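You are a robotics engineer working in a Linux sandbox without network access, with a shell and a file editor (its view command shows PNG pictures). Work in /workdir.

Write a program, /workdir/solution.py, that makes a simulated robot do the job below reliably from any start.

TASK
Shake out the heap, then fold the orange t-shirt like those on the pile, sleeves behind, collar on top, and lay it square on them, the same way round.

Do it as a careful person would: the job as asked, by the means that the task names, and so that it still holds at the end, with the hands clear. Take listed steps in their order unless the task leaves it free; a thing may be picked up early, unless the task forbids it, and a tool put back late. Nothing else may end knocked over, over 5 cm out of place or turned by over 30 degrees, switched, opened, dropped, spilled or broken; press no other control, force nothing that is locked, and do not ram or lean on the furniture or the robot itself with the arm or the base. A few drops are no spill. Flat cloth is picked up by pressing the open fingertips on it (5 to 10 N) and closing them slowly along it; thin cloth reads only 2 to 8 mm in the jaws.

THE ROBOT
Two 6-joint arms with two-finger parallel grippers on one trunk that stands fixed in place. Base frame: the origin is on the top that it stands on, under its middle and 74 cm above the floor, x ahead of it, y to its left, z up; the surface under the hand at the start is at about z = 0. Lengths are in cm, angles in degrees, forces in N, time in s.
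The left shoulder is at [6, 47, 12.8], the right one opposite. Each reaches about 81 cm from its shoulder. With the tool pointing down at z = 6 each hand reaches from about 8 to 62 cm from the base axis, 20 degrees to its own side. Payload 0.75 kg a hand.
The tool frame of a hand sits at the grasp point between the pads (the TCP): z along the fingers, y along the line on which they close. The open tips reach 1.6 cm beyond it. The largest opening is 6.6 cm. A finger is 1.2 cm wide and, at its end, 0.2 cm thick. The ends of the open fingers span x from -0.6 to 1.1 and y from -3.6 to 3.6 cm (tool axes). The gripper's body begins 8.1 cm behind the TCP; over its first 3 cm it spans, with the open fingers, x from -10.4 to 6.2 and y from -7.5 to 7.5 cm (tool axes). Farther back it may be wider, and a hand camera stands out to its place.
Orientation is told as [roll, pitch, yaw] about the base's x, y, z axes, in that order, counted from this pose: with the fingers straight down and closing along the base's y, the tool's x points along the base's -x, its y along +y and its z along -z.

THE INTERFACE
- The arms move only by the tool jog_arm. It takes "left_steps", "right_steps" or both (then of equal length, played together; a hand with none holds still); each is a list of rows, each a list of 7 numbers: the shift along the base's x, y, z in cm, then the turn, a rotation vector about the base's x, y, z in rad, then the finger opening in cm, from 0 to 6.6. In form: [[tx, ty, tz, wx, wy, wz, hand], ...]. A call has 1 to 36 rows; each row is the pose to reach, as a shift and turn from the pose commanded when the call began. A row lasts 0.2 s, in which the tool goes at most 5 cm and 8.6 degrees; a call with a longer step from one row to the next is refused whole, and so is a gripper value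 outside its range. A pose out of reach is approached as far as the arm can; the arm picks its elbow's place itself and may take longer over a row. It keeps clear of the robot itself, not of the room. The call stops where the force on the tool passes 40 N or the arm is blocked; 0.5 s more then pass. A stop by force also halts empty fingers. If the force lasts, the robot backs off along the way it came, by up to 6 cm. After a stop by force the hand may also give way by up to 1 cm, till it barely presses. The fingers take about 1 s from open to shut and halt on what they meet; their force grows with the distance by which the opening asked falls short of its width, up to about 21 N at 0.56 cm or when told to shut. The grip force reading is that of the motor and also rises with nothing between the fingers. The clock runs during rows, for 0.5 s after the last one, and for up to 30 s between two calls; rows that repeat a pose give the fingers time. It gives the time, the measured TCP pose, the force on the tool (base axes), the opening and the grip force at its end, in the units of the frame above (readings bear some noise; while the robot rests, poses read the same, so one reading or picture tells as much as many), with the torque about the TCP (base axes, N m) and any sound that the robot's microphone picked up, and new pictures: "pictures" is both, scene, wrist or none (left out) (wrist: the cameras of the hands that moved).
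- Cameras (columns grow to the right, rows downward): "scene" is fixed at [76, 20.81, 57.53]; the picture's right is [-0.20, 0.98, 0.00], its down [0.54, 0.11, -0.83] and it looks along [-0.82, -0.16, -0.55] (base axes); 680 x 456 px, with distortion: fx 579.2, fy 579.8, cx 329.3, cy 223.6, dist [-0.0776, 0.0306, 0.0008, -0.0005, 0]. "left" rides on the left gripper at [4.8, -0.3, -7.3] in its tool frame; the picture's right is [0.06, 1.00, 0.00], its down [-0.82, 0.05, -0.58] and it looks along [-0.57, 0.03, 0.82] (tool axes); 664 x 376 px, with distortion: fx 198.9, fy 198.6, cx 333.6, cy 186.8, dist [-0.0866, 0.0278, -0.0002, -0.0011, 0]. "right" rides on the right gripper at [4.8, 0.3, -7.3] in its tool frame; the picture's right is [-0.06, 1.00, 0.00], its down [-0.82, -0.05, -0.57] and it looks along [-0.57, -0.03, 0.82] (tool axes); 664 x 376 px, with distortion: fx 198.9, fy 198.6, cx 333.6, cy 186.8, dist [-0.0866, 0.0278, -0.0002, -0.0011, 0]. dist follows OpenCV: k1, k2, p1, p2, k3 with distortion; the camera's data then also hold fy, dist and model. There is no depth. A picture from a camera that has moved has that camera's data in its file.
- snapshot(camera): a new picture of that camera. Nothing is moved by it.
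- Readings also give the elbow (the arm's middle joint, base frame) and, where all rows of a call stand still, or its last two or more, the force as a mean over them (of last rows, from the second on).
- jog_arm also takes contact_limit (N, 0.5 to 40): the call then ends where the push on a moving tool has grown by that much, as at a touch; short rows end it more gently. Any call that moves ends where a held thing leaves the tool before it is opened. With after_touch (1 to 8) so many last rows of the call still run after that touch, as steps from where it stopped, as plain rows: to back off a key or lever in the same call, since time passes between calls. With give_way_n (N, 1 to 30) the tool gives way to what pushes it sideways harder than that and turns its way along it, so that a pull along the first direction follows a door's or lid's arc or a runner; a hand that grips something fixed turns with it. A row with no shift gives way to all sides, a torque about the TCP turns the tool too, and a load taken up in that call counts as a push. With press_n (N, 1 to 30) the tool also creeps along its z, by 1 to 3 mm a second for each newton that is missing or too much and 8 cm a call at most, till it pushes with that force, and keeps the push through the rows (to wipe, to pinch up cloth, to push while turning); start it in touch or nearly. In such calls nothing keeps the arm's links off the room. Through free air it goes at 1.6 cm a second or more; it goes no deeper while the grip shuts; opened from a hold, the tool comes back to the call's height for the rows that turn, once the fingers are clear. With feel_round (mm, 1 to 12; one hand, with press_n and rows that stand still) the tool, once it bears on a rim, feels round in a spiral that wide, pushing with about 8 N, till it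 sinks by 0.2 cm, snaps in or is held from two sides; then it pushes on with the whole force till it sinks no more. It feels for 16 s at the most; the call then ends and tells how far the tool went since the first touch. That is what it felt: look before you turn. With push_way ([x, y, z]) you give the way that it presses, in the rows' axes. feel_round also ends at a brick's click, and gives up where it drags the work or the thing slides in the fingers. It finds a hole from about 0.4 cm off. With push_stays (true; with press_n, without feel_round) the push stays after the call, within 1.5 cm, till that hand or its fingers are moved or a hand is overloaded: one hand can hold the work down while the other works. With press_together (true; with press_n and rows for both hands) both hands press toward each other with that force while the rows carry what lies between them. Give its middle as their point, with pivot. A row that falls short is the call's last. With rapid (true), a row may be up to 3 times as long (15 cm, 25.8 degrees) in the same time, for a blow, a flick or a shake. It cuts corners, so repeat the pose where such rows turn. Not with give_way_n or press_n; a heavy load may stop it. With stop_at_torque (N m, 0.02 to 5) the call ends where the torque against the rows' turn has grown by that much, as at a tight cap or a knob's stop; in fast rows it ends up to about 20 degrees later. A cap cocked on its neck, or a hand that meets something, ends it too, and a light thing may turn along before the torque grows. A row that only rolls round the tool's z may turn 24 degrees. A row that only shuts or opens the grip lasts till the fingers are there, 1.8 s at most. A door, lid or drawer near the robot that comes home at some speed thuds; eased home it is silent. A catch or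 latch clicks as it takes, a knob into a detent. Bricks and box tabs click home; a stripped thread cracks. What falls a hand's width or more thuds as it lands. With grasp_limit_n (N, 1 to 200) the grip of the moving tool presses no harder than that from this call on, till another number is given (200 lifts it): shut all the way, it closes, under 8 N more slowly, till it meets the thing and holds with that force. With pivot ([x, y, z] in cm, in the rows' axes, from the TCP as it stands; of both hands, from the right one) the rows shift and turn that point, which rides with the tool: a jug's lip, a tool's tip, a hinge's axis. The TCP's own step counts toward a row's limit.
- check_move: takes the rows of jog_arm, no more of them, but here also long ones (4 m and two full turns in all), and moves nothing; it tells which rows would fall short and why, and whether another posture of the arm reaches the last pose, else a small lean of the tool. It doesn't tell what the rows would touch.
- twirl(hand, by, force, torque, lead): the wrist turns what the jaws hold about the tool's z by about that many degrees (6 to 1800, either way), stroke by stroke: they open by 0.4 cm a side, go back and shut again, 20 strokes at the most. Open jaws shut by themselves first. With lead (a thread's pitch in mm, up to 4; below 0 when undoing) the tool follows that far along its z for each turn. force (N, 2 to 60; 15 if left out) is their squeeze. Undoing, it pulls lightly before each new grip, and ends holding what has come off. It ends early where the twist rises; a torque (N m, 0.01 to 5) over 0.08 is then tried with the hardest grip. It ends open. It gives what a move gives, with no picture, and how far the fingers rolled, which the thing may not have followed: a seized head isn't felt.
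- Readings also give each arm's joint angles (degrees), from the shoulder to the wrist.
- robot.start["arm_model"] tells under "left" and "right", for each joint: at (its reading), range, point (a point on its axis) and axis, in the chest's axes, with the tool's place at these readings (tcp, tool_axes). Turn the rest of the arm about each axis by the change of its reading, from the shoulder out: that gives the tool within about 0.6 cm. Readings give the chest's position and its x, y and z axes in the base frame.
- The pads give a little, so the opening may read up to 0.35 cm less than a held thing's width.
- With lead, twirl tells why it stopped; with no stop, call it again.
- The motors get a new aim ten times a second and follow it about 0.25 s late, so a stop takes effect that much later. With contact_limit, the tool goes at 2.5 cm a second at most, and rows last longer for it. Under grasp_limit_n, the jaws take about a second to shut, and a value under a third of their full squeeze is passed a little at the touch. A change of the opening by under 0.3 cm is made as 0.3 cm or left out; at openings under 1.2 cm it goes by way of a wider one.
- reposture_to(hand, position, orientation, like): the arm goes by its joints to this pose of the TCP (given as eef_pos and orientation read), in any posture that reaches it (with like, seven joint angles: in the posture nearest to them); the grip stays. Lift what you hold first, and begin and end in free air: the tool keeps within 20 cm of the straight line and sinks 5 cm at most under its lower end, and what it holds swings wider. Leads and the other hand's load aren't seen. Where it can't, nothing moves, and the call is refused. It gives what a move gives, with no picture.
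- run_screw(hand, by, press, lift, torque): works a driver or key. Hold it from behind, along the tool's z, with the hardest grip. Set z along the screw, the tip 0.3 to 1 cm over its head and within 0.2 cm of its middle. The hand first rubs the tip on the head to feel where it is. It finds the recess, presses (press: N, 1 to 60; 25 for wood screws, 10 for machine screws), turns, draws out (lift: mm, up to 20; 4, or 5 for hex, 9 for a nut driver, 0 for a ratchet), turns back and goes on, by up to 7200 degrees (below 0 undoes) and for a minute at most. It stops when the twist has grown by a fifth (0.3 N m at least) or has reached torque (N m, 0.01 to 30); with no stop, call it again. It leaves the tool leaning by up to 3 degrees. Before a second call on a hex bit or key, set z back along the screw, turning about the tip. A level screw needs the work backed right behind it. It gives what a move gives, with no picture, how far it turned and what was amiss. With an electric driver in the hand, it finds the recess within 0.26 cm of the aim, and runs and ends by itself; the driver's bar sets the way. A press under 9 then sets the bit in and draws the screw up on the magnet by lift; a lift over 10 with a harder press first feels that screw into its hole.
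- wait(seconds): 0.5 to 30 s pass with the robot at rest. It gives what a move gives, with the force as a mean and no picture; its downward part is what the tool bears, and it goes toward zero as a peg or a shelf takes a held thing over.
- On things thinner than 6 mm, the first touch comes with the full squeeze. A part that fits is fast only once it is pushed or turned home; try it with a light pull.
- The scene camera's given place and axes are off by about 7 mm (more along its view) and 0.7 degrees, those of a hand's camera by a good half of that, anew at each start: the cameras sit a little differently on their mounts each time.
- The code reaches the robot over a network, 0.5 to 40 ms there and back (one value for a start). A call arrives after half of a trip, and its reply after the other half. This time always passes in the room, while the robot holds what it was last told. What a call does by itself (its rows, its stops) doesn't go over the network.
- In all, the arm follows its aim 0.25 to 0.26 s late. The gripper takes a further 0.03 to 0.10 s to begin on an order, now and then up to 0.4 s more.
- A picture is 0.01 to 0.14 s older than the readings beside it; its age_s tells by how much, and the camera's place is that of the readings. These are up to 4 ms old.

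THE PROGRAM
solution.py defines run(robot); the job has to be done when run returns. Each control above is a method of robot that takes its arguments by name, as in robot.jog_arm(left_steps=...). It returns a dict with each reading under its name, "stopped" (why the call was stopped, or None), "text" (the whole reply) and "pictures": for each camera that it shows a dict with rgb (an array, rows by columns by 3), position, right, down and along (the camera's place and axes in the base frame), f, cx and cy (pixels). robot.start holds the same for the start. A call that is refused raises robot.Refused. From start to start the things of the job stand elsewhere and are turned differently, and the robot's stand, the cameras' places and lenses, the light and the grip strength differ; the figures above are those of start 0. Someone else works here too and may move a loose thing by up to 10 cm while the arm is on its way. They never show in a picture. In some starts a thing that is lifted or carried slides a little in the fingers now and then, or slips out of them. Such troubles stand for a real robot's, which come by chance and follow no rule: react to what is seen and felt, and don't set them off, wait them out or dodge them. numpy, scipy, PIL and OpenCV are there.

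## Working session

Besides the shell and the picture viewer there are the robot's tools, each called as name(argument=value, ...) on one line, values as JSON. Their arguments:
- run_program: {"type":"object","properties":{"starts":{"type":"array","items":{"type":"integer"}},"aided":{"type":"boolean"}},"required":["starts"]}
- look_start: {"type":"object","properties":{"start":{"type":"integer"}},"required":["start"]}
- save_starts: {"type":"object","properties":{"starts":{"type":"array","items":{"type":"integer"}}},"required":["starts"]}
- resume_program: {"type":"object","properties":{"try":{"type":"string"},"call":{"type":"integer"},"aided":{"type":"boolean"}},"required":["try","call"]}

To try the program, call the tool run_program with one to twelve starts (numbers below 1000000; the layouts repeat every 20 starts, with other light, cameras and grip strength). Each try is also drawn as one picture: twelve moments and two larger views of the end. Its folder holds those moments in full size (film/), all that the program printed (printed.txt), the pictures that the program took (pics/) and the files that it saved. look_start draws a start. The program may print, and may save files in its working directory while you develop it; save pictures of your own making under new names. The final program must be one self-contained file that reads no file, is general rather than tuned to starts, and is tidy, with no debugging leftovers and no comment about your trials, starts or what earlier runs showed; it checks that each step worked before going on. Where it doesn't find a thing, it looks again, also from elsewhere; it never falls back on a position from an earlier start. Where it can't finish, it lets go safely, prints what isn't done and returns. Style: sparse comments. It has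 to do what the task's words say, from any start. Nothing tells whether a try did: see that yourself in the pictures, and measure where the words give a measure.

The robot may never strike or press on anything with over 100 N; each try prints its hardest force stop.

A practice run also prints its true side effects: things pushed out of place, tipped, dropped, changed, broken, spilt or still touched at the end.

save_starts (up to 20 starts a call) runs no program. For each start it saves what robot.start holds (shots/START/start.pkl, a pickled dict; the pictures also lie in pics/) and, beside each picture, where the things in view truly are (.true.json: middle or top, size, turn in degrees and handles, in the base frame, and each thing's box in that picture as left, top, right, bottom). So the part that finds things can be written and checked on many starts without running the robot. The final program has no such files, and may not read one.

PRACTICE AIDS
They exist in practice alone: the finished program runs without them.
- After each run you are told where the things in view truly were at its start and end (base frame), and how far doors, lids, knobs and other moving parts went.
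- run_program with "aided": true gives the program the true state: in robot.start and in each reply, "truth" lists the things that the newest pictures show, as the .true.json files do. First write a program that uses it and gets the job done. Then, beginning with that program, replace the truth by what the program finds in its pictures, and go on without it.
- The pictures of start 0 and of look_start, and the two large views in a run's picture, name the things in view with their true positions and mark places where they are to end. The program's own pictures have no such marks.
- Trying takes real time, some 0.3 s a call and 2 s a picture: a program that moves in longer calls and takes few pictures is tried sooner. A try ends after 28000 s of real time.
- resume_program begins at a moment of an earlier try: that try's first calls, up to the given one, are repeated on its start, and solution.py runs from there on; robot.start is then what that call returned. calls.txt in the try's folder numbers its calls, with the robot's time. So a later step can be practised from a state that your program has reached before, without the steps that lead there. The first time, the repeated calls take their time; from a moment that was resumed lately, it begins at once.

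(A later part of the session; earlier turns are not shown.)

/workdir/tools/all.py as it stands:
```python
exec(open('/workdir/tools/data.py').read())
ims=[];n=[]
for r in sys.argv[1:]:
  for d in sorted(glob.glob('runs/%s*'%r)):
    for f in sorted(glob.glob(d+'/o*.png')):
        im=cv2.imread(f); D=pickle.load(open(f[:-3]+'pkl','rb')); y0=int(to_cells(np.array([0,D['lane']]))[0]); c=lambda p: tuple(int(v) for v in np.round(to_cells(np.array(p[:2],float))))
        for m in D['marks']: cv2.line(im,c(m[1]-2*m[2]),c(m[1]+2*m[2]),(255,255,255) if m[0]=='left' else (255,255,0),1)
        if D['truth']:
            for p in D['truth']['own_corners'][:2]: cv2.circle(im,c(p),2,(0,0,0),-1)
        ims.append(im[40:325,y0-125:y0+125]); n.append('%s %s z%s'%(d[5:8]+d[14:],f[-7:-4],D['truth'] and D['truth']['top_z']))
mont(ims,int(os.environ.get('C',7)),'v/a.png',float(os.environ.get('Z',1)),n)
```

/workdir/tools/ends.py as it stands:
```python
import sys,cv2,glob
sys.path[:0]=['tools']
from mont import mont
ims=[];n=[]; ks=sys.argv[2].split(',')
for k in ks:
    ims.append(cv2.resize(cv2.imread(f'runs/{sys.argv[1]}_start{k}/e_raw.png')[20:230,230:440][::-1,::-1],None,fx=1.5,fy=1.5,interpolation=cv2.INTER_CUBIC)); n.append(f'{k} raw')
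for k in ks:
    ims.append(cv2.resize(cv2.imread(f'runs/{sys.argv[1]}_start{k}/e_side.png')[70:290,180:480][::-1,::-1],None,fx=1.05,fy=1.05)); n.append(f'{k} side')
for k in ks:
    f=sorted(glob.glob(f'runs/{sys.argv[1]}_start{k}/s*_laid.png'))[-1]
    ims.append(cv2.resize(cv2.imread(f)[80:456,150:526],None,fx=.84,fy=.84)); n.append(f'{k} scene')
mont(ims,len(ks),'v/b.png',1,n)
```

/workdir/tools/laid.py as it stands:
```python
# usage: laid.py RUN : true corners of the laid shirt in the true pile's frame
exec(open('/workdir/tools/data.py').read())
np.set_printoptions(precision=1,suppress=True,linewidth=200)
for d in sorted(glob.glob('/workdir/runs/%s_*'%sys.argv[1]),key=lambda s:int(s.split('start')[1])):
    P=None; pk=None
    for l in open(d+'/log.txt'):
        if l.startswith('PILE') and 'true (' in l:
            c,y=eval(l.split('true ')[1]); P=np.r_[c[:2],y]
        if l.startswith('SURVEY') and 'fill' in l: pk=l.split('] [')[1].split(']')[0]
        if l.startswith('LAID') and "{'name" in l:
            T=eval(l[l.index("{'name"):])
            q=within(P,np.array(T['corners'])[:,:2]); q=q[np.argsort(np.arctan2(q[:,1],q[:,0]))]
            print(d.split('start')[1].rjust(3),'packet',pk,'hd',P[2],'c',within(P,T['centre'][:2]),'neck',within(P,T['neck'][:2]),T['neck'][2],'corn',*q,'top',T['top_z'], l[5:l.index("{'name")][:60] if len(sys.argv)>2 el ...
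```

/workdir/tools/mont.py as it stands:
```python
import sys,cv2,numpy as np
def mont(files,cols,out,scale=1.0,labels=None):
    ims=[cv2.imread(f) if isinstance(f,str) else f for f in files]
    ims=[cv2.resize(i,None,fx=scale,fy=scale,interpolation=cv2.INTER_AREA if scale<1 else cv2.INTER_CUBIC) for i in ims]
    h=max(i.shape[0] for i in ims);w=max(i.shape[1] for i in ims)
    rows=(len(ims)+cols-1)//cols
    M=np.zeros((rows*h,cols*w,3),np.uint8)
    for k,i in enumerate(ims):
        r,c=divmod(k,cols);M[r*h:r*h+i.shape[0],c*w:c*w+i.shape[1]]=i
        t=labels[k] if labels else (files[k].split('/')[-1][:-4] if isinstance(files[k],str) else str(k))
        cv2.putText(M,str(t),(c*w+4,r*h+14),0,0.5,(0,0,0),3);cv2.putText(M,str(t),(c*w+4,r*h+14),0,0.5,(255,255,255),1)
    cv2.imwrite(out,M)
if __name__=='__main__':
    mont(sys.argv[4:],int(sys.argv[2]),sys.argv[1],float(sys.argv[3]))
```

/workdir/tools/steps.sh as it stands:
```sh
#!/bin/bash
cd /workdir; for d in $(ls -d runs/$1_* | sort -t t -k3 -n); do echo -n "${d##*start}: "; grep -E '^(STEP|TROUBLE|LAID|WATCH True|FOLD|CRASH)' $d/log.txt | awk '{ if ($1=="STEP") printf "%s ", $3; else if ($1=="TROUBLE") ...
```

run_program(starts=[73,74,75,79,80,81,82,84,86,88,89,90], aided=true)

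```text
start 73: the program ran to its end; ended at 401 s after 166 calls; force stops 0; side effects: none; picture: runs/062_start73/film.png
truly, at the start (base frame, cm): orange t-shirt middle [29.2, 5.8, 3.2], its own corners (two of the hem, then the upper outer ends) [[28.3, 2.5, 0.1], [27.0, 8.3, 0.2], [27.1, 17.8, 0.1], [34.4, 1.2, 0.1]], the middle of its top edge [28.2, 7.5, 5.5], 19% lying open; trailer nozzle middle [35.0, -28.8, 1.7], turned -90.0 degrees; nozzle cap middle [30.2, -28.8, 1.0], turned -90.0 degrees; trailer lid middle [40.8, -28.8, 1.3], turned -90.0 degrees; slip trailer bottle middle [48.5, -28.8, 4.2], turned -90.0 degrees; folded orange t-shirt middle [32.5, 44.8, 3.1], turned -107.0 degrees; folded orange t-shirt middle [32.1, 44.1, 1.0], turned -110.0 degrees; purple towel middle [40.4, -45.8, 2.4], its own corners [[32.3, -47.5, 0.7], [42.9, -38.2, 0.8], [54.0, -48.1, 0.7], [34.3, -56.0, 1.0]], 30% lying open
truly, at the end (base frame, cm): orange t-shirt middle [32.4, 44.7, 5.5], its own corners (two of the hem, then the upper outer ends) [[41.3, 50.0, 4.5], [34.4, 32.3, 4.5], [36.5, 41.9, 5.2], [35.6, 41.5, 4.8]], the middle of its top edge [45.6, 43.0, 4.0], 33% lying open; folded orange t-shirt middle [33.5, 43.9, 3.1], turned -106.0 degrees; nozzle cap middle [30.2, -28.8, 1.0], turned -90.0 degrees; folded orange t-shirt middle [32.9, 42.9, 1.0], turned -104.0 degrees; trailer nozzle middle [35.0, -28.8, 1.7], turned -90.0 degrees; purple towel middle [40.4, -45.8, 2.4], its own corners [[32.3, -47.5, 0.7], [42.9, -38.2, 0.8], [54.0, -48.1, 0.7], [34.3, -56.0, 1.0]], 30% lying open; trailer lid middle [40.8, -28.8, 1.3], turned -90.0 degrees; teal tray middle [42.0, -46.5, 2.0], turned 0.0 degrees; slip trailer bottle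 middle [48.5, -28.8, 4.2], turned -90.0 degrees

start 74: the program ran to its end; ended at 567 s after 223 calls; force stops 0; side effects: none; picture: runs/062_start74/film.png
truly, at the start (base frame, cm): orange t-shirt middle [29.5, -2.0, 3.2], its own corners (two of the hem, then the upper outer ends) [[22.5, -2.2, 0.2], [28.6, -2.1, 0.2], [32.5, -11.6, 0.1], [23.8, 6.0, 0.5]], the middle of its top edge [37.9, -1.8, 0.3], 19% lying open; nozzle cap middle [30.2, -38.8, 1.0], turned -90.0 degrees; trailer nozzle middle [35.0, -38.8, 1.7], turned -90.0 degrees; folded orange t-shirt middle [30.5, 36.8, 3.1], turned -88.0 degrees; trailer lid middle [40.8, -38.8, 1.3], turned -90.0 degrees; folded orange t-shirt middle [30.4, 36.0, 1.0], turned -91.0 degrees; slip trailer bottle middle [48.5, -38.8, 4.2], turned -90.0 degrees; shirt basket middle [62.5, 35.2, 3.0], turned -98.0 degrees
truly, at the end (base frame, cm): orange t-shirt middle [28.8, 36.0, 5.5], its own corners (two of the hem, then the upper outer ends) [[34.6, 37.8, 4.8], [32.6, 31.6, 5.3], [33.7, 34.0, 4.3], [35.6, 38.8, 5.0]], the middle of its top edge [42.9, 36.1, 3.7], 33% lying open; folded orange t-shirt middle [30.5, 36.0, 3.1], turned -87.0 degrees; nozzle cap middle [30.2, -38.8, 1.0], turned -90.0 degrees; folded orange t-shirt middle [31.1, 36.1, 1.0], turned -88.0 degrees; trailer nozzle middle [35.0, -38.8, 1.7], turned -90.0 degrees; trailer lid middle [40.8, -38.8, 1.3], turned -90.0 degrees; slip trailer bottle middle [48.5, -38.8, 4.2], turned -90.0 degrees; purple towel middle [40.5, -55.8, 2.4], its own corners [[32.3, -57.4, 0.7], [42.9, -48.2, 0.8], [54.0, -58.1, 0.7], [34.3, -66.0, 1.0]], 30% lying open; teal tray middle [42.0, -56.5, 2.0], turned 0.0 degrees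; shirt basket middle [62.5, 35.2, 3.0], turned -98.0 degrees

start 75: the program ran to its end; ended at 669 s after 264 calls; force stops 0; side effects: none; picture: runs/062_start75/film.png
truly, at the start (base frame, cm): orange t-shirt middle [29.2, -4.2, 3.2], its own corners (two of the hem, then the upper outer ends) [[28.3, -7.5, 0.1], [27.0, -1.7, 0.2], [27.1, 7.8, 0.1], [34.4, -8.8, 0.1]], the middle of its top edge [28.2, -2.5, 5.5], 19% lying open; nozzle cap middle [30.2, -38.8, 1.0], turned -90.0 degrees; trailer nozzle middle [35.0, -38.8, 1.7], turned -90.0 degrees; trailer lid middle [40.8, -38.8, 1.3], turned -90.0 degrees; slip trailer bottle middle [48.5, -38.8, 4.2], turned -90.0 degrees; folded orange t-shirt middle [35.2, 30.2, 3.1], turned -92.0 degrees; folded orange t-shirt middle [35.0, 29.1, 1.0], turned -94.0 degrees
truly, at the end (base frame, cm): orange t-shirt middle [33.4, 29.9, 5.6], its own corners (two of the hem, then the upper outer ends) [[41.7, 35.0, 4.4], [38.0, 24.8, 4.5], [40.5, 29.4, 4.4], [37.3, 30.5, 4.9]], the middle of its top edge [46.6, 29.7, 3.8], 32% lying open; folded orange t-shirt middle [34.2, 29.8, 3.1], turned -95.0 degrees; nozzle cap middle [30.2, -38.8, 1.0], turned -90.0 degrees; trailer nozzle middle [35.0, -38.8, 1.7], turned -90.0 degrees; folded orange t-shirt middle [34.6, 28.9, 1.0], turned -96.0 degrees; trailer lid middle [40.8, -38.8, 1.3], turned -90.0 degrees; slip trailer bottle middle [48.5, -38.8, 4.2], turned -90.0 degrees; purple towel middle [40.4, -55.8, 2.4], its own corners [[32.3, -57.5, 0.7], [42.9, -48.2, 0.8], [54.0, -58.1, 0.7], [34.3, -66.0, 1.0]], 30% lying open; teal tray middle [42.0, -56.5, 2.0], turned 0.0 degrees

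start 79: the program ran to its end; ended at 633 s after 245 calls; force stops 0; side effects: none; picture: runs/062_start79/film.png
truly, at the start (base frame, cm): orange t-shirt middle [29.5, -2.0, 3.2], its own corners (two of the hem, then the upper outer ends) [[22.5, -2.2, 0.2], [28.6, -2.1, 0.2], [32.5, -11.6, 0.1], [23.8, 6.0, 0.5]], the middle of its top edge [37.9, -1.8, 0.3], 19% lying open; folded orange t-shirt middle [33.4, 38.6, 3.1], turned -90.0 degrees; nozzle cap middle [30.2, -38.8, 1.0], turned -90.0 degrees; trailer nozzle middle [35.0, -38.8, 1.7], turned -90.0 degrees; folded orange t-shirt middle [33.3, 37.7, 1.0], turned -92.0 degrees; trailer lid middle [40.8, -38.8, 1.3], turned -90.0 degrees; slip trailer bottle middle [48.5, -38.8, 4.2], turned -90.0 degrees
truly, at the end (base frame, cm): orange t-shirt middle [31.7, 37.0, 5.6], its own corners (two of the hem, then the upper outer ends) [[38.6, 41.5, 5.0], [37.2, 34.7, 5.1], [38.2, 37.1, 4.8], [37.1, 38.5, 6.0]], the middle of its top edge [44.9, 38.4, 3.9], 30% lying open; folded orange t-shirt middle [33.0, 37.8, 3.1], turned -83.0 degrees; nozzle cap middle [30.2, -38.8, 1.0], turned -90.0 degrees; folded orange t-shirt middle [33.4, 36.7, 1.0], turned -88.0 degrees; trailer nozzle middle [35.0, -38.8, 1.7], turned -90.0 degrees; trailer lid middle [40.8, -38.8, 1.3], turned -90.0 degrees; slip trailer bottle middle [48.5, -38.8, 4.2], turned -90.0 degrees; purple towel middle [40.4, -55.8, 2.4], its own corners [[32.3, -57.5, 0.7], [42.9, -48.2, 0.8], [54.0, -58.1, 0.7], [34.3, -66.0, 1.0]], 30% lying open; teal tray middle [42.0, -56.5, 2.0], turned 0.0 degrees; shirt basket middle [63.0, 36.2, 3.0], turned -82.0 degrees

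start 80: the program ran to its end; ended at 409 s after 164 calls; force stops 0; side effects: none; picture: runs/062_start80/film.png
truly, at the start (base frame, cm): orange t-shirt middle [29.5, 8.0, 3.2], its own corners (two of the hem, then the upper outer ends) [[22.5, 7.8, 0.2], [28.6, 7.9, 0.2], [32.5, -1.6, 0.1], [23.8, 16.0, 0.5]], the middle of its top edge [37.9, 8.2, 0.3], 19% lying open; folded orange t-shirt middle [34.8, 32.9, 3.1], turned -85.0 degrees; folded orange t-shirt middle [35.0, 32.3, 1.0], turned -88.0 degrees; nozzle cap middle [30.2, -28.8, 1.0], turned -90.0 degrees; trailer nozzle middle [35.0, -28.8, 1.7], turned -90.0 degrees; trailer lid middle [40.8, -28.8, 1.3], turned -90.0 degrees; slip trailer bottle middle [48.5, -28.8, 4.2], turned -90.0 degrees; shirt basket middle [62.8, 44.6, 3.0], turned -86.0 degrees
truly, at the end (base frame, cm): orange t-shirt middle [32.7, 32.6, 5.6], its own corners (two of the hem, then the upper outer ends) [[39.4, 41.0, 6.2], [40.5, 26.2, 5.7], [33.3, 32.0, 6.5], [35.4, 34.3, 5.2]], the middle of its top edge [44.4, 33.0, 4.3], 29% lying open; folded orange t-shirt middle [33.8, 32.5, 3.1], turned -86.0 degrees; folded orange t-shirt middle [34.5, 31.9, 1.0], turned -88.0 degrees; nozzle cap middle [30.2, -28.8, 1.0], turned -90.0 degrees; trailer nozzle middle [35.0, -28.8, 1.7], turned -90.0 degrees; purple towel middle [40.4, -45.8, 2.4], its own corners [[32.3, -47.5, 0.7], [42.9, -38.2, 0.8], [54.0, -48.1, 0.7], [34.3, -56.0, 1.0]], 30% lying open; trailer lid middle [40.8, -28.8, 1.3], turned -90.0 degrees; teal tray middle [42.0, -46.5, 2.0], turned 0.0 degrees; slip trailer bottle middle [48.5, -28.8, 4.2], turned -90.0 degrees

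start 81: the program ran to its end; ended at 408 s after 165 calls; force stops 0; side effects: none; picture: runs/062_start81/film.png
truly, at the start (base frame, cm): orange t-shirt middle [23.5, 7.0, 3.2], its own corners (two of the hem, then the upper outer ends) [[30.5, 7.2, 0.2], [24.4, 7.1, 0.2], [20.5, 16.6, 0.1], [29.2, -1.1, 0.5]], the middle of its top edge [15.1, 6.8, 0.3], 19% lying open; folded orange t-shirt middle [29.5, 39.7, 3.1], turned -104.0 degrees; folded orange t-shirt middle [29.1, 38.7, 1.0], turned -106.0 degrees; trailer nozzle middle [30.0, -28.8, 1.7], turned -90.0 degrees; nozzle cap middle [25.2, -28.8, 1.0], turned -90.0 degrees; trailer lid middle [35.8, -28.8, 1.3], turned -90.0 degrees; slip trailer bottle middle [43.5, -28.8, 4.2], turned -90.0 degrees; shirt basket middle [57.3, 46.8, 3.0], turned -86.0 degrees
truly, at the end (base frame, cm): orange t-shirt middle [30.1, 41.9, 5.7], its own corners (two of the hem, then the upper outer ends) [[40.4, 46.4, 4.3], [37.7, 35.5, 5.0], [29.5, 40.3, 6.0], [33.8, 40.6, 5.2]], the middle of its top edge [40.8, 38.6, 4.3], 28% lying open; folded orange t-shirt middle [30.9, 40.7, 3.1], turned -100.0 degrees; folded orange t-shirt middle [30.3, 39.9, 1.0], turned -100.0 degrees; trailer nozzle middle [30.0, -28.8, 1.7], turned -90.0 degrees; nozzle cap middle [25.2, -28.8, 1.0], turned -90.0 degrees; purple towel middle [35.4, -45.8, 2.4], its own corners [[27.3, -47.5, 0.7], [37.9, -38.2, 0.8], [49.0, -48.1, 0.7], [29.3, -56.0, 1.0]], 30% lying open; trailer lid middle [35.8, -28.8, 1.3], turned -90.0 degrees; slip trailer bottle middle [43.5, -28.8, 4.2], turned -90.0 degrees; teal tray middle [37.0, -46.5, 2.0], turned 0.0 degrees; shirt basket middle [57.3, 46.8, 3.0], turned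 -86.0 degrees

start 82: the program ran to its end; ended at 400 s after 166 calls; force stops 0; side effects: none; picture: runs/062_start82/film.png
truly, at the start (base frame, cm): orange t-shirt middle [29.5, -2.0, 3.2], its own corners (two of the hem, then the upper outer ends) [[22.5, -2.2, 0.2], [28.6, -2.1, 0.2], [32.5, -11.6, 0.1], [23.8, 6.0, 0.5]], the middle of its top edge [37.9, -1.8, 0.3], 19% lying open; folded orange t-shirt middle [35.4, 35.0, 3.1], turned -110.0 degrees; folded orange t-shirt middle [34.8, 34.6, 1.0], turned -113.0 degrees; trailer nozzle middle [35.0, -38.8, 1.7], turned -90.0 degrees; nozzle cap middle [30.2, -38.8, 1.0], turned -90.0 degrees; trailer lid middle [40.8, -38.8, 1.3], turned -90.0 degrees; slip trailer bottle middle [48.5, -38.8, 4.2], turned -90.0 degrees; shirt basket middle [64.1, 34.2, 3.0], turned -88.0 degrees
truly, at the end (base frame, cm): orange t-shirt middle [33.5, 34.4, 5.6], its own corners (two of the hem, then the upper outer ends) [[39.9, 36.6, 4.3], [38.3, 27.8, 5.5], [39.7, 32.5, 4.9], [40.0, 34.0, 6.3]], the middle of its top edge [45.4, 30.2, 4.3], 31% lying open; folded orange t-shirt middle [35.3, 33.8, 3.1], turned -107.0 degrees; nozzle cap middle [30.2, -38.8, 1.0], turned -90.0 degrees; folded orange t-shirt middle [35.0, 32.6, 1.0], turned -108.0 degrees; trailer nozzle middle [35.0, -38.8, 1.7], turned -90.0 degrees; trailer lid middle [40.8, -38.8, 1.3], turned -90.0 degrees; slip trailer bottle middle [48.5, -38.8, 4.2], turned -90.0 degrees; purple towel middle [40.4, -55.8, 2.4], its own corners [[32.3, -57.5, 0.7], [42.9, -48.2, 0.8], [54.0, -58.1, 0.7], [34.3, -66.0, 1.0]], 30% lying open; teal tray middle [42.0, -56.5, 2.0], turned 0.0 degrees

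start 84: the program ran to its end; ended at 453 s after 180 calls; force stops 0; side effects: none; picture: runs/062_start84/film.png
truly, at the start (base frame, cm): orange t-shirt middle [24.2, 0.8, 3.2], its own corners (two of the hem, then the upper outer ends) [[23.3, -2.5, 0.1], [22.0, 3.3, 0.2], [22.1, 12.8, 0.1], [29.4, -3.8, 0.1]], the middle of its top edge [23.2, 2.5, 5.5], 19% lying open; folded orange t-shirt middle [29.6, 30.7, 3.1], turned -87.0 degrees; folded orange t-shirt middle [29.7, 30.0, 1.0], turned -90.0 degrees; nozzle cap middle [25.2, -33.8, 1.0], turned -90.0 degrees; trailer nozzle middle [30.0, -33.8, 1.7], turned -90.0 degrees; trailer lid middle [35.8, -33.8, 1.3], turned -90.0 degrees; slip trailer bottle middle [43.5, -33.8, 4.2], turned -90.0 degrees
truly, at the end (base frame, cm): orange t-shirt middle [26.9, 29.7, 5.6], its own corners (two of the hem, then the upper outer ends) [[35.2, 34.1, 5.6], [36.8, 22.4, 5.0], [31.4, 29.9, 7.4], [29.5, 35.4, 5.6]], the middle of its top edge [38.1, 31.0, 4.3], 27% lying open; folded orange t-shirt middle [29.4, 30.6, 3.1], turned -85.0 degrees; trailer nozzle middle [30.0, -33.8, 1.7], turned -90.0 degrees; nozzle cap middle [25.2, -33.8, 1.0], turned -90.0 degrees; folded orange t-shirt middle [29.9, 30.1, 1.0], turned -85.0 degrees; trailer lid middle [35.8, -33.8, 1.3], turned -90.0 degrees; purple towel middle [35.4, -50.8, 2.4], its own corners [[27.3, -52.5, 0.7], [37.9, -43.2, 0.8], [49.0, -53.1, 0.7], [29.3, -61.0, 1.0]], 30% lying open; slip trailer bottle middle [43.5, -33.8, 4.2], turned -90.0 degrees; teal tray middle [37.0, -51.5, 2.0], turned 0.0 degrees

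start 86: the program ran to its end; ended at 398 s after 160 calls; force stops 0; side effects: none; picture: runs/062_start86/film.png
truly, at the start (base frame, cm): orange t-shirt middle [28.5, 2.0, 3.2], its own corners (two of the hem, then the upper outer ends) [[35.5, 2.2, 0.2], [29.4, 2.1, 0.2], [25.5, 11.6, 0.1], [34.2, -6.1, 0.5]], the middle of its top edge [20.1, 1.8, 0.3], 19% lying open; trailer nozzle middle [35.0, -33.8, 1.7], turned -90.0 degrees; folded orange t-shirt middle [31.6, 38.4, 3.1], turned -85.0 degrees; nozzle cap middle [30.2, -33.8, 1.0], turned -90.0 degrees; trailer lid middle [40.8, -33.8, 1.3], turned -90.0 degrees; folded orange t-shirt middle [31.8, 37.8, 1.0], turned -88.0 degrees; slip trailer bottle middle [48.5, -33.8, 4.2], turned -90.0 degrees
truly, at the end (base frame, cm): orange t-shirt middle [29.9, 38.1, 5.5], its own corners (two of the hem, then the upper outer ends) [[37.2, 44.0, 4.8], [38.7, 28.8, 4.6], [30.8, 37.5, 6.6], [33.3, 40.4, 5.1]], the middle of its top edge [41.9, 39.7, 4.3], 31% lying open; folded orange t-shirt middle [31.5, 37.2, 3.1], turned -83.0 degrees; nozzle cap middle [30.2, -33.8, 1.0], turned -90.0 degrees; folded orange t-shirt middle [31.5, 36.5, 1.0], turned -80.0 degrees; trailer nozzle middle [35.0, -33.8, 1.7], turned -90.0 degrees; trailer lid middle [40.8, -33.8, 1.3], turned -90.0 degrees; purple towel middle [40.4, -50.8, 2.4], its own corners [[32.3, -52.5, 0.7], [42.9, -43.2, 0.8], [54.0, -53.1, 0.7], [34.3, -61.0, 1.0]], 30% lying open; slip trailer bottle middle [48.5, -33.8, 4.2], turned -90.0 degrees; teal tray middle [42.0, -51.5, 2.0], turned 0.0 degrees

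start 88: the program ran to its end; ended at 936 s after 364 calls; force stops 0; side effects: none; picture: runs/062_start88/film.png
truly, at the start (base frame, cm): orange t-shirt middle [28.5, -3.0, 3.2], its own corners (two of the hem, then the upper outer ends) [[35.5, -2.8, 0.2], [29.4, -2.9, 0.2], [25.5, 6.6, 0.1], [34.2, -11.1, 0.5]], the middle of its top edge [20.1, -3.2, 0.3], 19% lying open; folded orange t-shirt middle [32.2, 26.0, 3.1], turned -71.0 degrees; folded orange t-shirt middle [32.5, 25.5, 1.0], turned -74.0 degrees; nozzle cap middle [30.2, -38.8, 1.0], turned -90.0 degrees; trailer nozzle middle [35.0, -38.8, 1.7], turned -90.0 degrees; trailer lid middle [40.8, -38.8, 1.3], turned -90.0 degrees; slip trailer bottle middle [48.5, -38.8, 4.2], turned -90.0 degrees
truly, at the end (base frame, cm): orange t-shirt middle [30.7, 25.3, 5.6], its own corners (two of the hem, then the upper outer ends) [[37.7, 36.4, 4.0], [38.6, 22.8, 5.5], [34.1, 27.9, 6.3], [34.2, 30.2, 5.5]], the middle of its top edge [42.7, 27.6, 4.3], 29% lying open; folded orange t-shirt middle [32.4, 25.3, 3.1], turned -80.0 degrees; folded orange t-shirt middle [33.3, 25.7, 1.0], turned -81.0 degrees; nozzle cap middle [30.2, -38.8, 1.0], turned -90.0 degrees; trailer nozzle middle [35.0, -38.8, 1.7], turned -90.0 degrees; purple towel middle [40.4, -55.8, 2.4], its own corners [[32.3, -57.5, 0.7], [42.9, -48.2, 0.8], [54.0, -58.1, 0.7], [34.3, -66.0, 1.0]], 30% lying open; trailer lid middle [40.8, -38.8, 1.3], turned -90.0 degrees; teal tray middle [42.0, -56.5, 2.0], turned 0.0 degrees; slip trailer bottle middle [48.5, -38.8, 4.2], turned -90.0 degrees

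start 89: the program ran to its end; ended at 479 s after 194 calls; force stops 0; side effects: none; picture: runs/062_start89/film.png
truly, at the start (base frame, cm): orange t-shirt middle [18.5, -3.0, 3.2], its own corners (two of the hem, then the upper outer ends) [[25.5, -2.8, 0.2], [19.4, -2.9, 0.2], [15.5, 6.6, 0.1], [24.2, -11.0, 0.5]], the middle of its top edge [10.1, -3.2, 0.3], 19% lying open; slip trailer bottle middle [38.5, -38.8, 4.2], turned -90.0 degrees; purple towel middle [30.5, -55.8, 2.4], its own corners [[22.3, -57.4, 0.7], [32.9, -48.2, 0.8], [44.0, -58.1, 0.7], [24.3, -66.0, 1.0]], 30% lying open; trailer lid middle [30.8, -38.8, 1.3], turned -90.0 degrees; teal tray middle [32.0, -56.5, 2.0], turned 0.0 degrees; trailer nozzle middle [25.0, -38.8, 1.7], turned -90.0 degrees; folded orange t-shirt middle [25.5, 26.5, 3.1], turned -78.0 degrees; nozzle cap middle [20.2, -38.8, 1.0], turned -90.0 degrees; folded orange t-shirt middle [25.7, 26.3, 1.0], turned -80.0 degrees; clay pat middle [76.0, -47.5, 13.4], turned -79.0 degrees; clay pat middle [76.0, -40.0, 13.4], turned -79.0 degrees; clay pat middle [76.0, -55.0, 13.4], turned -81.0 degrees; shirt basket middle [54.0, 32.7, 3.0], turned -95.0 degrees; round sponge middle [77.0, -66.0, 13.4]
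truly, at the end (base frame, cm): orange t-shirt middle [24.7, 25.3, 5.5], its own corners (two of the hem, then the upper outer ends) [[30.6, 33.2, 4.9], [32.2, 17.1, 4.5], [29.1, 18.1, 5.8], [29.5, 32.0, 5.5]], the middle of its top edge [37.3, 28.5, 4.3], 32% lying open; folded orange t-shirt middle [26.5, 25.9, 3.1], turned -77.0 degrees; slip trailer bottle middle [38.5, -38.8, 4.2], turned -90.0 degrees; purple towel middle [30.5, -55.8, 2.4], its own corners [[22.3, -57.4, 0.7], [32.9, -48.2, 0.8], [44.0, -58.1, 0.7], [24.3, -66.0, 1.0]], 30% lying open; trailer lid middle [30.8, -38.8, 1.3], turned -90.0 degrees; trailer nozzle middle [25.0, -38.8, 1.7], turned -90.0 degrees; folded orange t-shirt middle [27.3, 25.7, 1.0], turned -74.0 degrees; nozzle cap middle [20.2, -38.8, 1.0], turned -90.0 degrees; teal tray middle [32.0, -56.5, 2.0], turned 0.0 degrees; shirt basket middle [54.0, 32.7, 3.0], turned -95.0 degrees
truly, parts that move: clay scale tare button slides from 0 (shut) to 2 (open) mm: -0 at the start, -0 to -0 on the way, -0 at the end

start 90: the program ran to its end; ended at 426 s after 174 calls; force stops 0; side effects: none; picture: runs/062_start90/film.png
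truly, at the start (base frame, cm): orange t-shirt middle [29.2, -4.2, 3.2], its own corners (two of the hem, then the upper outer ends) [[28.3, -7.5, 0.1], [27.0, -1.7, 0.2], [27.1, 7.8, 0.1], [34.4, -8.8, 0.1]], the middle of its top edge [28.2, -2.5, 5.5], 19% lying open; nozzle cap middle [30.2, -38.8, 1.0], turned -90.0 degrees; trailer nozzle middle [35.0, -38.8, 1.7], turned -90.0 degrees; folded orange t-shirt middle [34.6, 35.4, 3.1], turned -83.0 degrees; folded orange t-shirt middle [34.8, 35.0, 1.0], turned -86.0 degrees; trailer lid middle [40.8, -38.8, 1.3], turned -90.0 degrees; slip trailer bottle middle [48.5, -38.8, 4.2], turned -90.0 degrees
truly, at the end (base frame, cm): orange t-shirt middle [32.8, 33.6, 5.5], its own corners (two of the hem, then the upper outer ends) [[41.8, 39.8, 5.2], [40.2, 26.6, 4.6], [37.1, 32.5, 5.5], [35.9, 29.6, 5.9]], the middle of its top edge [45.2, 37.1, 4.2], 30% lying open; folded orange t-shirt middle [34.1, 34.1, 3.1], turned -80.0 degrees; nozzle cap middle [30.2, -38.8, 1.0], turned -90.0 degrees; folded orange t-shirt middle [34.7, 34.1, 1.0], turned -80.0 degrees; trailer nozzle middle [35.0, -38.8, 1.7], turned -90.0 degrees; trailer lid middle [40.8, -38.8, 1.3], turned -90.0 degrees; slip trailer bottle middle [48.5, -38.8, 4.2], turned -90.0 degrees; purple towel middle [40.4, -55.8, 2.4], its own corners [[32.3, -57.5, 0.7], [42.9, -48.2, 0.8], [54.0, -58.1, 0.7], [34.3, -66.0, 1.0]], 30% lying open; teal tray middle [42.0, -56.5, 2.0], turned 0.0 degrees; shirt basket middle [61.6, 37.3, 3.0], turned -87.0 degrees
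```

```bash
cd /workdir; cat runs/062_start*/printed.txt; python3 tools/laid.py 062 v | cut -c1-240; tools/steps.sh 062 | cut -c1-400; python3 tools/ends.py 062 73,74,75,79,80,81,82,84,86,88,89,90
```

```text
 73 packet 24.1 19.7 hd -10.0 c [-1.5  1.2] neck [11.3  5. ] 4.2 corn [-11.  -9.] [11.4 -6.6] [ 9.1 11.3] [-12.    8.9] top 7.8 (np.float64(2.0), array([0.9, 5.1]), array([30.9, 18.4, -9.7
 73 packet 24.1 19.7 hd -10.0 c [-1.3  0.3] neck [11.9  2.2] 3.9 corn [-11.1  -9.2] [11.1 -9.8] [10.2 10. ] [-10.2   9.5] top 8.7 (np.float64(1.6), array([2.1, 0.3]), array([ 31. ,  17.8, -1
 74 packet 23.9 18.7 hd -9.0 c [-1.7 -0.1] neck [12.2 -0.4] 3.8 corn [-11.8  -9.7] [11.3 -8.8] [ 9.4 10. ] [-11.6   8.4] top 7.6 (np.float64(1.2), array([ 1.2, -0.1]), array([29.3, 15.4, -7
 75 packet 22.8 19.  hd -8.0 c [-0.9  0.3] neck [12.   2.2] 4.2 corn [-10.6  -9.7] [10.4 -8.7] [ 9.1 11.5] [-10.7   9.5] top 8.1 (np.float64(1.7), array([0.1, 2.3]), array([32.5, 13.4, -4.3
 75 packet 22.8 19.  hd -8.0 c [-0.7 -0.1] neck [12.4  0.7] 4.0 corn [-10.3  -9.7] [ 10.3 -10.1] [10.  10.4] [-10.4   9.4] top 8.0 (np.float64(1.8), array([0.6, 1.5]), array([32.8, 13.4, -8.7
 79 packet 22.4 18.3 hd -7.0 c [-1.3 -0.8] neck [12.  -0.5] 3.8 corn [-10.8  -9.5] [  9.6 -10.1] [11.9  7.3] [-10.7   8.5] top 7.8 (np.float64(1.9), array([ 1.1, -0.7]), array([ 31. ,  12.1, 
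 80 packet 21.8 18.2 hd -9.0 c [-1.1  0. ] neck [10.5 -0.4] 4.3 corn [-10.3  -8.4] [10.  -8.5] [9.2 9.4] [-10.3   9.2] top 8.2 (np.float64(1.8), array([ 0.5, -1. ]), array([ 31.7,  15.6, 
 81 packet 21.8 18.5 hd -12.0 c [-1.   0.8] neck [10.1 -0.4] 4.3 corn [-10.2  -7.7] [10.2 -7.4] [ 8.9 10.3] [-9.5 10.5] top 8.2 (np.float64(1.4), array([ 0.2, -0.7]), array([ 30.7,  19.7, 
 82 packet 22.8 18.5 hd -13.0 c [-1.9 -0.3] neck [10.6 -0.7] 4.3 corn [-11.   -9.7] [  9.8 -10.5] [9.6 8.9] [-13.    6.5] top 8.0 (np.float64(1.4), array([ 0.2, -1.5]), array([ 30.5,  16.3, 
 84 packet 21.5 18.  hd -8.0 c [-2.6 -1.2] neck [ 8.6 -0.7] 4.3 corn [-12.2  -9.6] [ 7.9 -9.8] [9.1 6.1] [-11.5   7.1] top 8.3 (np.float64(1.7), array([-1.3, -1.3]), array([28.3, 10.6, -9
 86 packet 21.9 21.1 hd -7.0 c [-1.7  0.6] neck [10.5  0.9] 4.3 corn [-11.2  -8.8] [ 9.2 -7.8] [10.1  8.8] [-11.2   9.7] top 7.9 (np.float64(2.2), array([0.5, 0.7]), array([30.7, 12.9, -9.4
 88 packet 22.5 16.9 hd -8.0 c [-2.7 -1.1] neck [ 9.1 -0.9] 4.3 corn [-13.7  -7.4] [ 8.5 -8.5] [8.9 7.8] [-9.2  8.7] top 8.3 (np.float64(3.0), array([-0.9, -1.3]), array([ 31.2,  11.1, 
 88 packet 22.4 18.5 hd -15.0 c [-1.8  0.1] neck [10.5  0.3] 4.3 corn [-11.3  -8.8] [11.8 -4.9] [10.2  9.1] [-10.6   9.2] top 8.2 (np.float64(1.3), array([-0.2,  0.5]), array([ 30.6,  14.9, 
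 89 packet 22.7 19.7 hd -6.0 c [-2.  -0.5] neck [10.9 -0.8] 4.3 corn [-12.2 -11.1] [10.3 -8.6] [10.7  8.1] [-10.9   9.3] top 7.9 (np.float64(1.8), array([ 0.4, -1.7]), array([28.2, 12.5, -6
 89 packet 22.7 19.7 hd -6.0 c [-1.9 -0.2] neck [11.   0.4] 4.3 corn [-11.7 -11.2] [10.6 -7.5] [10.4  9.2] [-10.9   9.3] top 7.9 (np.float64(1.8), array([ 0.7, -0.5]), array([28.4, 12.6, -4
 90 packet 22.7 18.4 hd -9.0 c [-1.6 -0.2] neck [11.   2.1] 4.3 corn [-11.8  -9.3] [11.  -6.8] [10.3  9.1] [-10.2   9. ] top 7.6 (np.float64(0.9), array([-0.2,  2.1]), array([31. , 12.4, -7
 90 packet 22.7 18.4 hd -9.0 c [-1.5 -0.4] neck [11.3  0.9] 4.2 corn [-11.8  -9.3] [11.  -8.2] [10.4  8.8] [-10.5   8. ] top 7.7 (np.float64(1.0), array([0.1, 0.4]), array([ 31.3,  12.1, -1
73: tip far hem hem ffff LAID  LAID 
74: tip far far hem hem sleeves hem hem ffff LAID 
75: tip far far far hem hem sleeves hem hem sleeves hem hem ffff LAID  LAID 
79: tip far far hem hem hem sleeves hem hem ffff LAID 
80: tip far sleeves hem hem ffff LAID 
81: tip far hem hem fffff LAID 
82: tip far far hem ffff LAID 
84: tip far sleeves hem hem ffffff LAID 
86: tip far hem hem ffff LAID 
88: tip far hem hem ffffff LAID <Trouble('does not lie square on the pile')> tip far far hem hem far hem hem ffff LAID 
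89: tip far sleeves hem hem ffffff LAID  LAID 
90: tip far sleeves hem hem ffff LAID  LAID 
```

View /workdir/v/b.png

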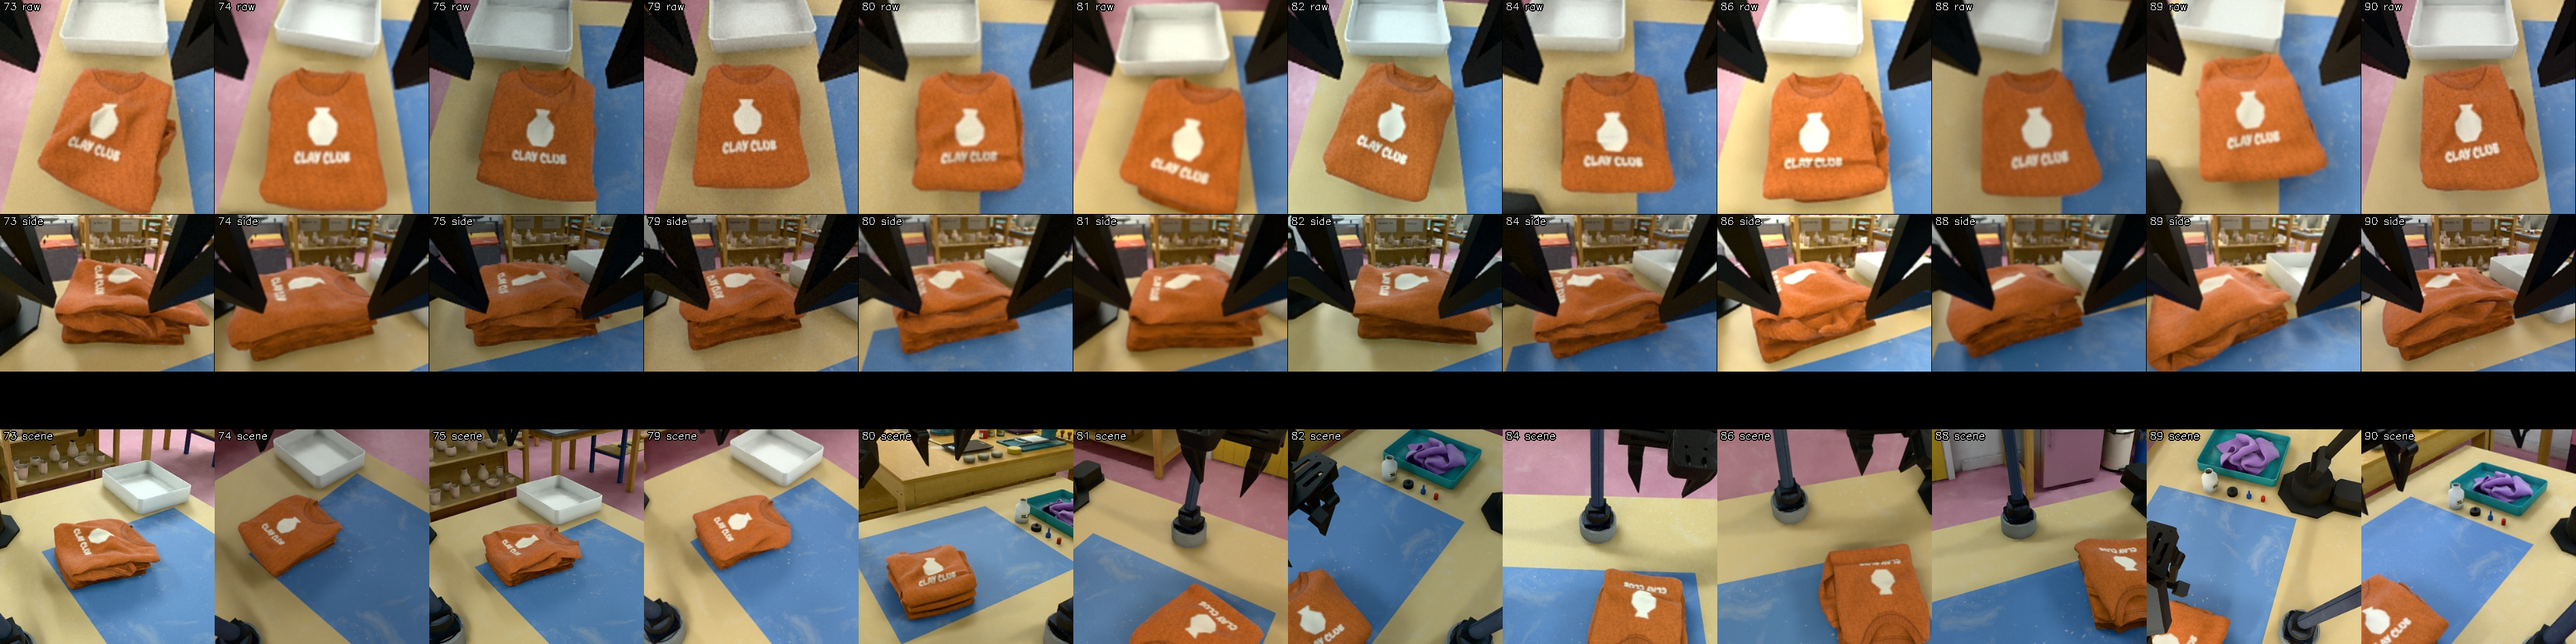

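```bash
cd /workdir && for k in 74 75 79 88; do echo $k; grep "SURVEY.*score\|STEP" runs/062_start$k/log.txt | cut -c1-120 | grep -v STEP; done; C=12 Z=0.66 python3 tools/all.py 062_start74 062_start75 062_start79
```

```text
74
SURVEY o008 area 257 up 0 score 0.18 [  38.3    9.8 -173.3] flaws 1084 0 (0.19, 10.9)
SURVEY o018 area 481 up 0 score 0.23 [ 22.2 -13.3  51. ] flaws 696 4 (0.35, 3.8)
SURVEY o031 area 518 up 0 score 0.26 [20.5 -8.7 18.8] flaws 666 0 (0.38, 4.4)
SURVEY o045 area 974 up 0 score 0.46 [39.1  0.4 12.9] flaws 404 0 (0.66, 4.2)
SURVEY o058 area 1212 up 1 score 0.63 [  35.6   -4.2 -179.4] flaws 4 0 (0.84, 3.1)
SURVEY o071 area 1250 up 0 score 0.68 [31.8 -2.7  2.5] flaws 0 0 (0.84, 3.0)
SURVEY o085 area 1222 up 0 score 0.59 [40.5 -5.3 -2.1] flaws 82 0 (0.84, 2.9)
SURVEY o098 area 1316 up 1 score 0.70 [ 36.4  -2.  175.9] flaws 0 0 (0.89, 2.9)
SURVEY o112 area 1260 up 0 score 0.64 [31.4 -1.   5.1] flaws 2 0 (0.85, 3.2)
75
SURVEY o009 area 251 up 0 score 0.18 [15.2 -9.8 71.3] flaws 1120 0 (0.19, 10.2)
SURVEY o020 area 527 up 0 score 0.28 [ 28.6   6.2 -71.1] flaws 609 0 (0.38, 5.3)
SURVEY o033 area 696 up 1 score 0.29 [ 19.8   0.8 -23.4] flaws 479 3 (0.49, 3.8)
SURVEY o046 area 582 up 0 score 0.31 [26.4  6.8 99.9] flaws 1030 4 (0.4, 4.5)
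SURVEY o059 area 1277 up 1 score 0.58 [ 37.2  -1.1 106.8] flaws 22 1 (0.87, 3.6)
SURVEY o073 area 1147 up 0 score 0.53 [  38.9   -2.6 -175.9] flaws 42 0 (0.78, 4.1)
SURVEY o086 area 1157 up 1 score 0.50 [31.7 -3.4 -0.3] flaws 67 0 (0.77, 3.6)
SURVEY o099 area 968 up 0 score 0.47 [  22.5   -2.5 -164.6] flaws 707 0 (0.66, 4.3)
SURVEY o112 area 1373 up 1 score 0.82 [32.3 -3.7  2. ] flaws 0 0 (0.93, 2.8)
SURVEY o125 area 1288 up 0 score 0.67 [  37.2   -4.3 -177.5] flaws 3 0 (0.87, 3.0)
SURVEY o138 area 1287 up 0 score 0.65 [ 26.8  -1.5 178.5] flaws 48 0 (0.86, 3.4)
SURVEY o151 area 1363 up 1 score 0.72 [31.8 -4.9 -2.2] flaws 0 0 (0.91, 2.7)
SURVEY o164 area 1403 up 0 score 0.74 [  36.7   -4.5 -177.1] flaws 2 0 (0.95, 2.2)
79
SURVEY o009 area 260 up 0 score 0.18 [  38.8    9.5 -174.4] flaws 1080 0 (0.19, 10.9)
SURVEY o019 area 435 up 0 score 0.23 [ 38.    5.2 -36.6] flaws 959 0 (0.32, 5.5)
SURVEY o032 area 563 up 0 score 0.27 [  24.    -1.8 -103.6] flaws 774 0 (0.41, 5.1)
SURVEY o046 area 1163 up 1 score 0.48 [ 36.1  -1.8 173.8] flaws 6 0 (0.79, 2.7)
SURVEY o059 area 1121 up 0 score 0.48 [32.5 -3.3 -1.7] flaws 106 0 (0.76, 6.3)
SURVEY o072 area 1228 up 1 score 0.60 [ 37.9  -2.8 174.8] flaws 9 0 (0.83, 2.8)
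SURVEY o086 area 1212 up 0 score 0.58 [31.6 -4.  -2.2] flaws 61 0 (0.82, 2.6)
SURVEY o099 area 1170 up 0 score 0.59 [41.1 -5.2  0.4] flaws 286 0 (0.8, 3.9)
SURVEY o112 area 1327 up 1 score 0.71 [ 35.3  -3.4 177.9] flaws 0 0 (0.9, 2.2)
SURVEY o126 area 1330 up 0 score 0.76 [32.3 -3.5 -0.1] flaws 0 0 (0.89, 2.9)
88
SURVEY o009 area 249 up 0 score 0.17 [ 19.5 -14.8   2.5] flaws 1104 0 (0.19, 10.9)
SURVEY o019 area 634 up 1 score 0.37 [ 28.1   1.7 -66.6] flaws 553 0 (0.45, 4.4)
SURVEY o032 area 944 up 0 score 0.41 [ 26.1 -11.7 170.9] flaws 777 19 (0.67, 3.1)
SURVEY o045 area 1129 up 1 score 0.49 [ 32.9 -10.6   1.4] flaws 128 0 (0.78, 2.3)
SURVEY o058 area 1308 up 0 score 0.71 [ 36.9 -10.6 178.4] flaws 0 0 (0.9, 2.5)
SURVEY o174 area 369 up 1 score 0.23 [ 34.8 -21.2  88.1] flaws 828 0 (0.27, 5.4)
SURVEY o184 area 446 up 0 score 0.24 [ 25.4 -20.4  58.2] flaws 699 1 (0.33, 3.7)
SURVEY o198 area 627 up 0 score 0.35 [  18.3  -15.1 -133.1] flaws 945 0 (0.45, 3.6)
SURVEY o211 area 887 up 0 score 0.38 [ 34.4 -10.4 178.6] flaws 597 0 (0.63, 5.5)
SURVEY o224 area 832 up 1 score 0.39 [ 22.4 -17.2  49.7] flaws 349 0 (0.58, 5.0)
SURVEY o237 area 924 up 0 score 0.39 [  34.4  -12.  -178.2] flaws 676 0 (0.65, 4.7)
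SURVEY o251 area 1188 up 0 score 0.67 [ 31.1 -10.3 179.4] flaws 368 0 (0.84, 3.9)
SURVEY o264 area 1391 up 1 score 0.81 [ 30.5 -12.4  -2.4] flaws 0 0 (0.96, 2.7)
SURVEY o277 area 1357 up 0 score 0.74 [ 35.5  -9.9 174.9] flaws 6 0 (0.93, 2.7)
```

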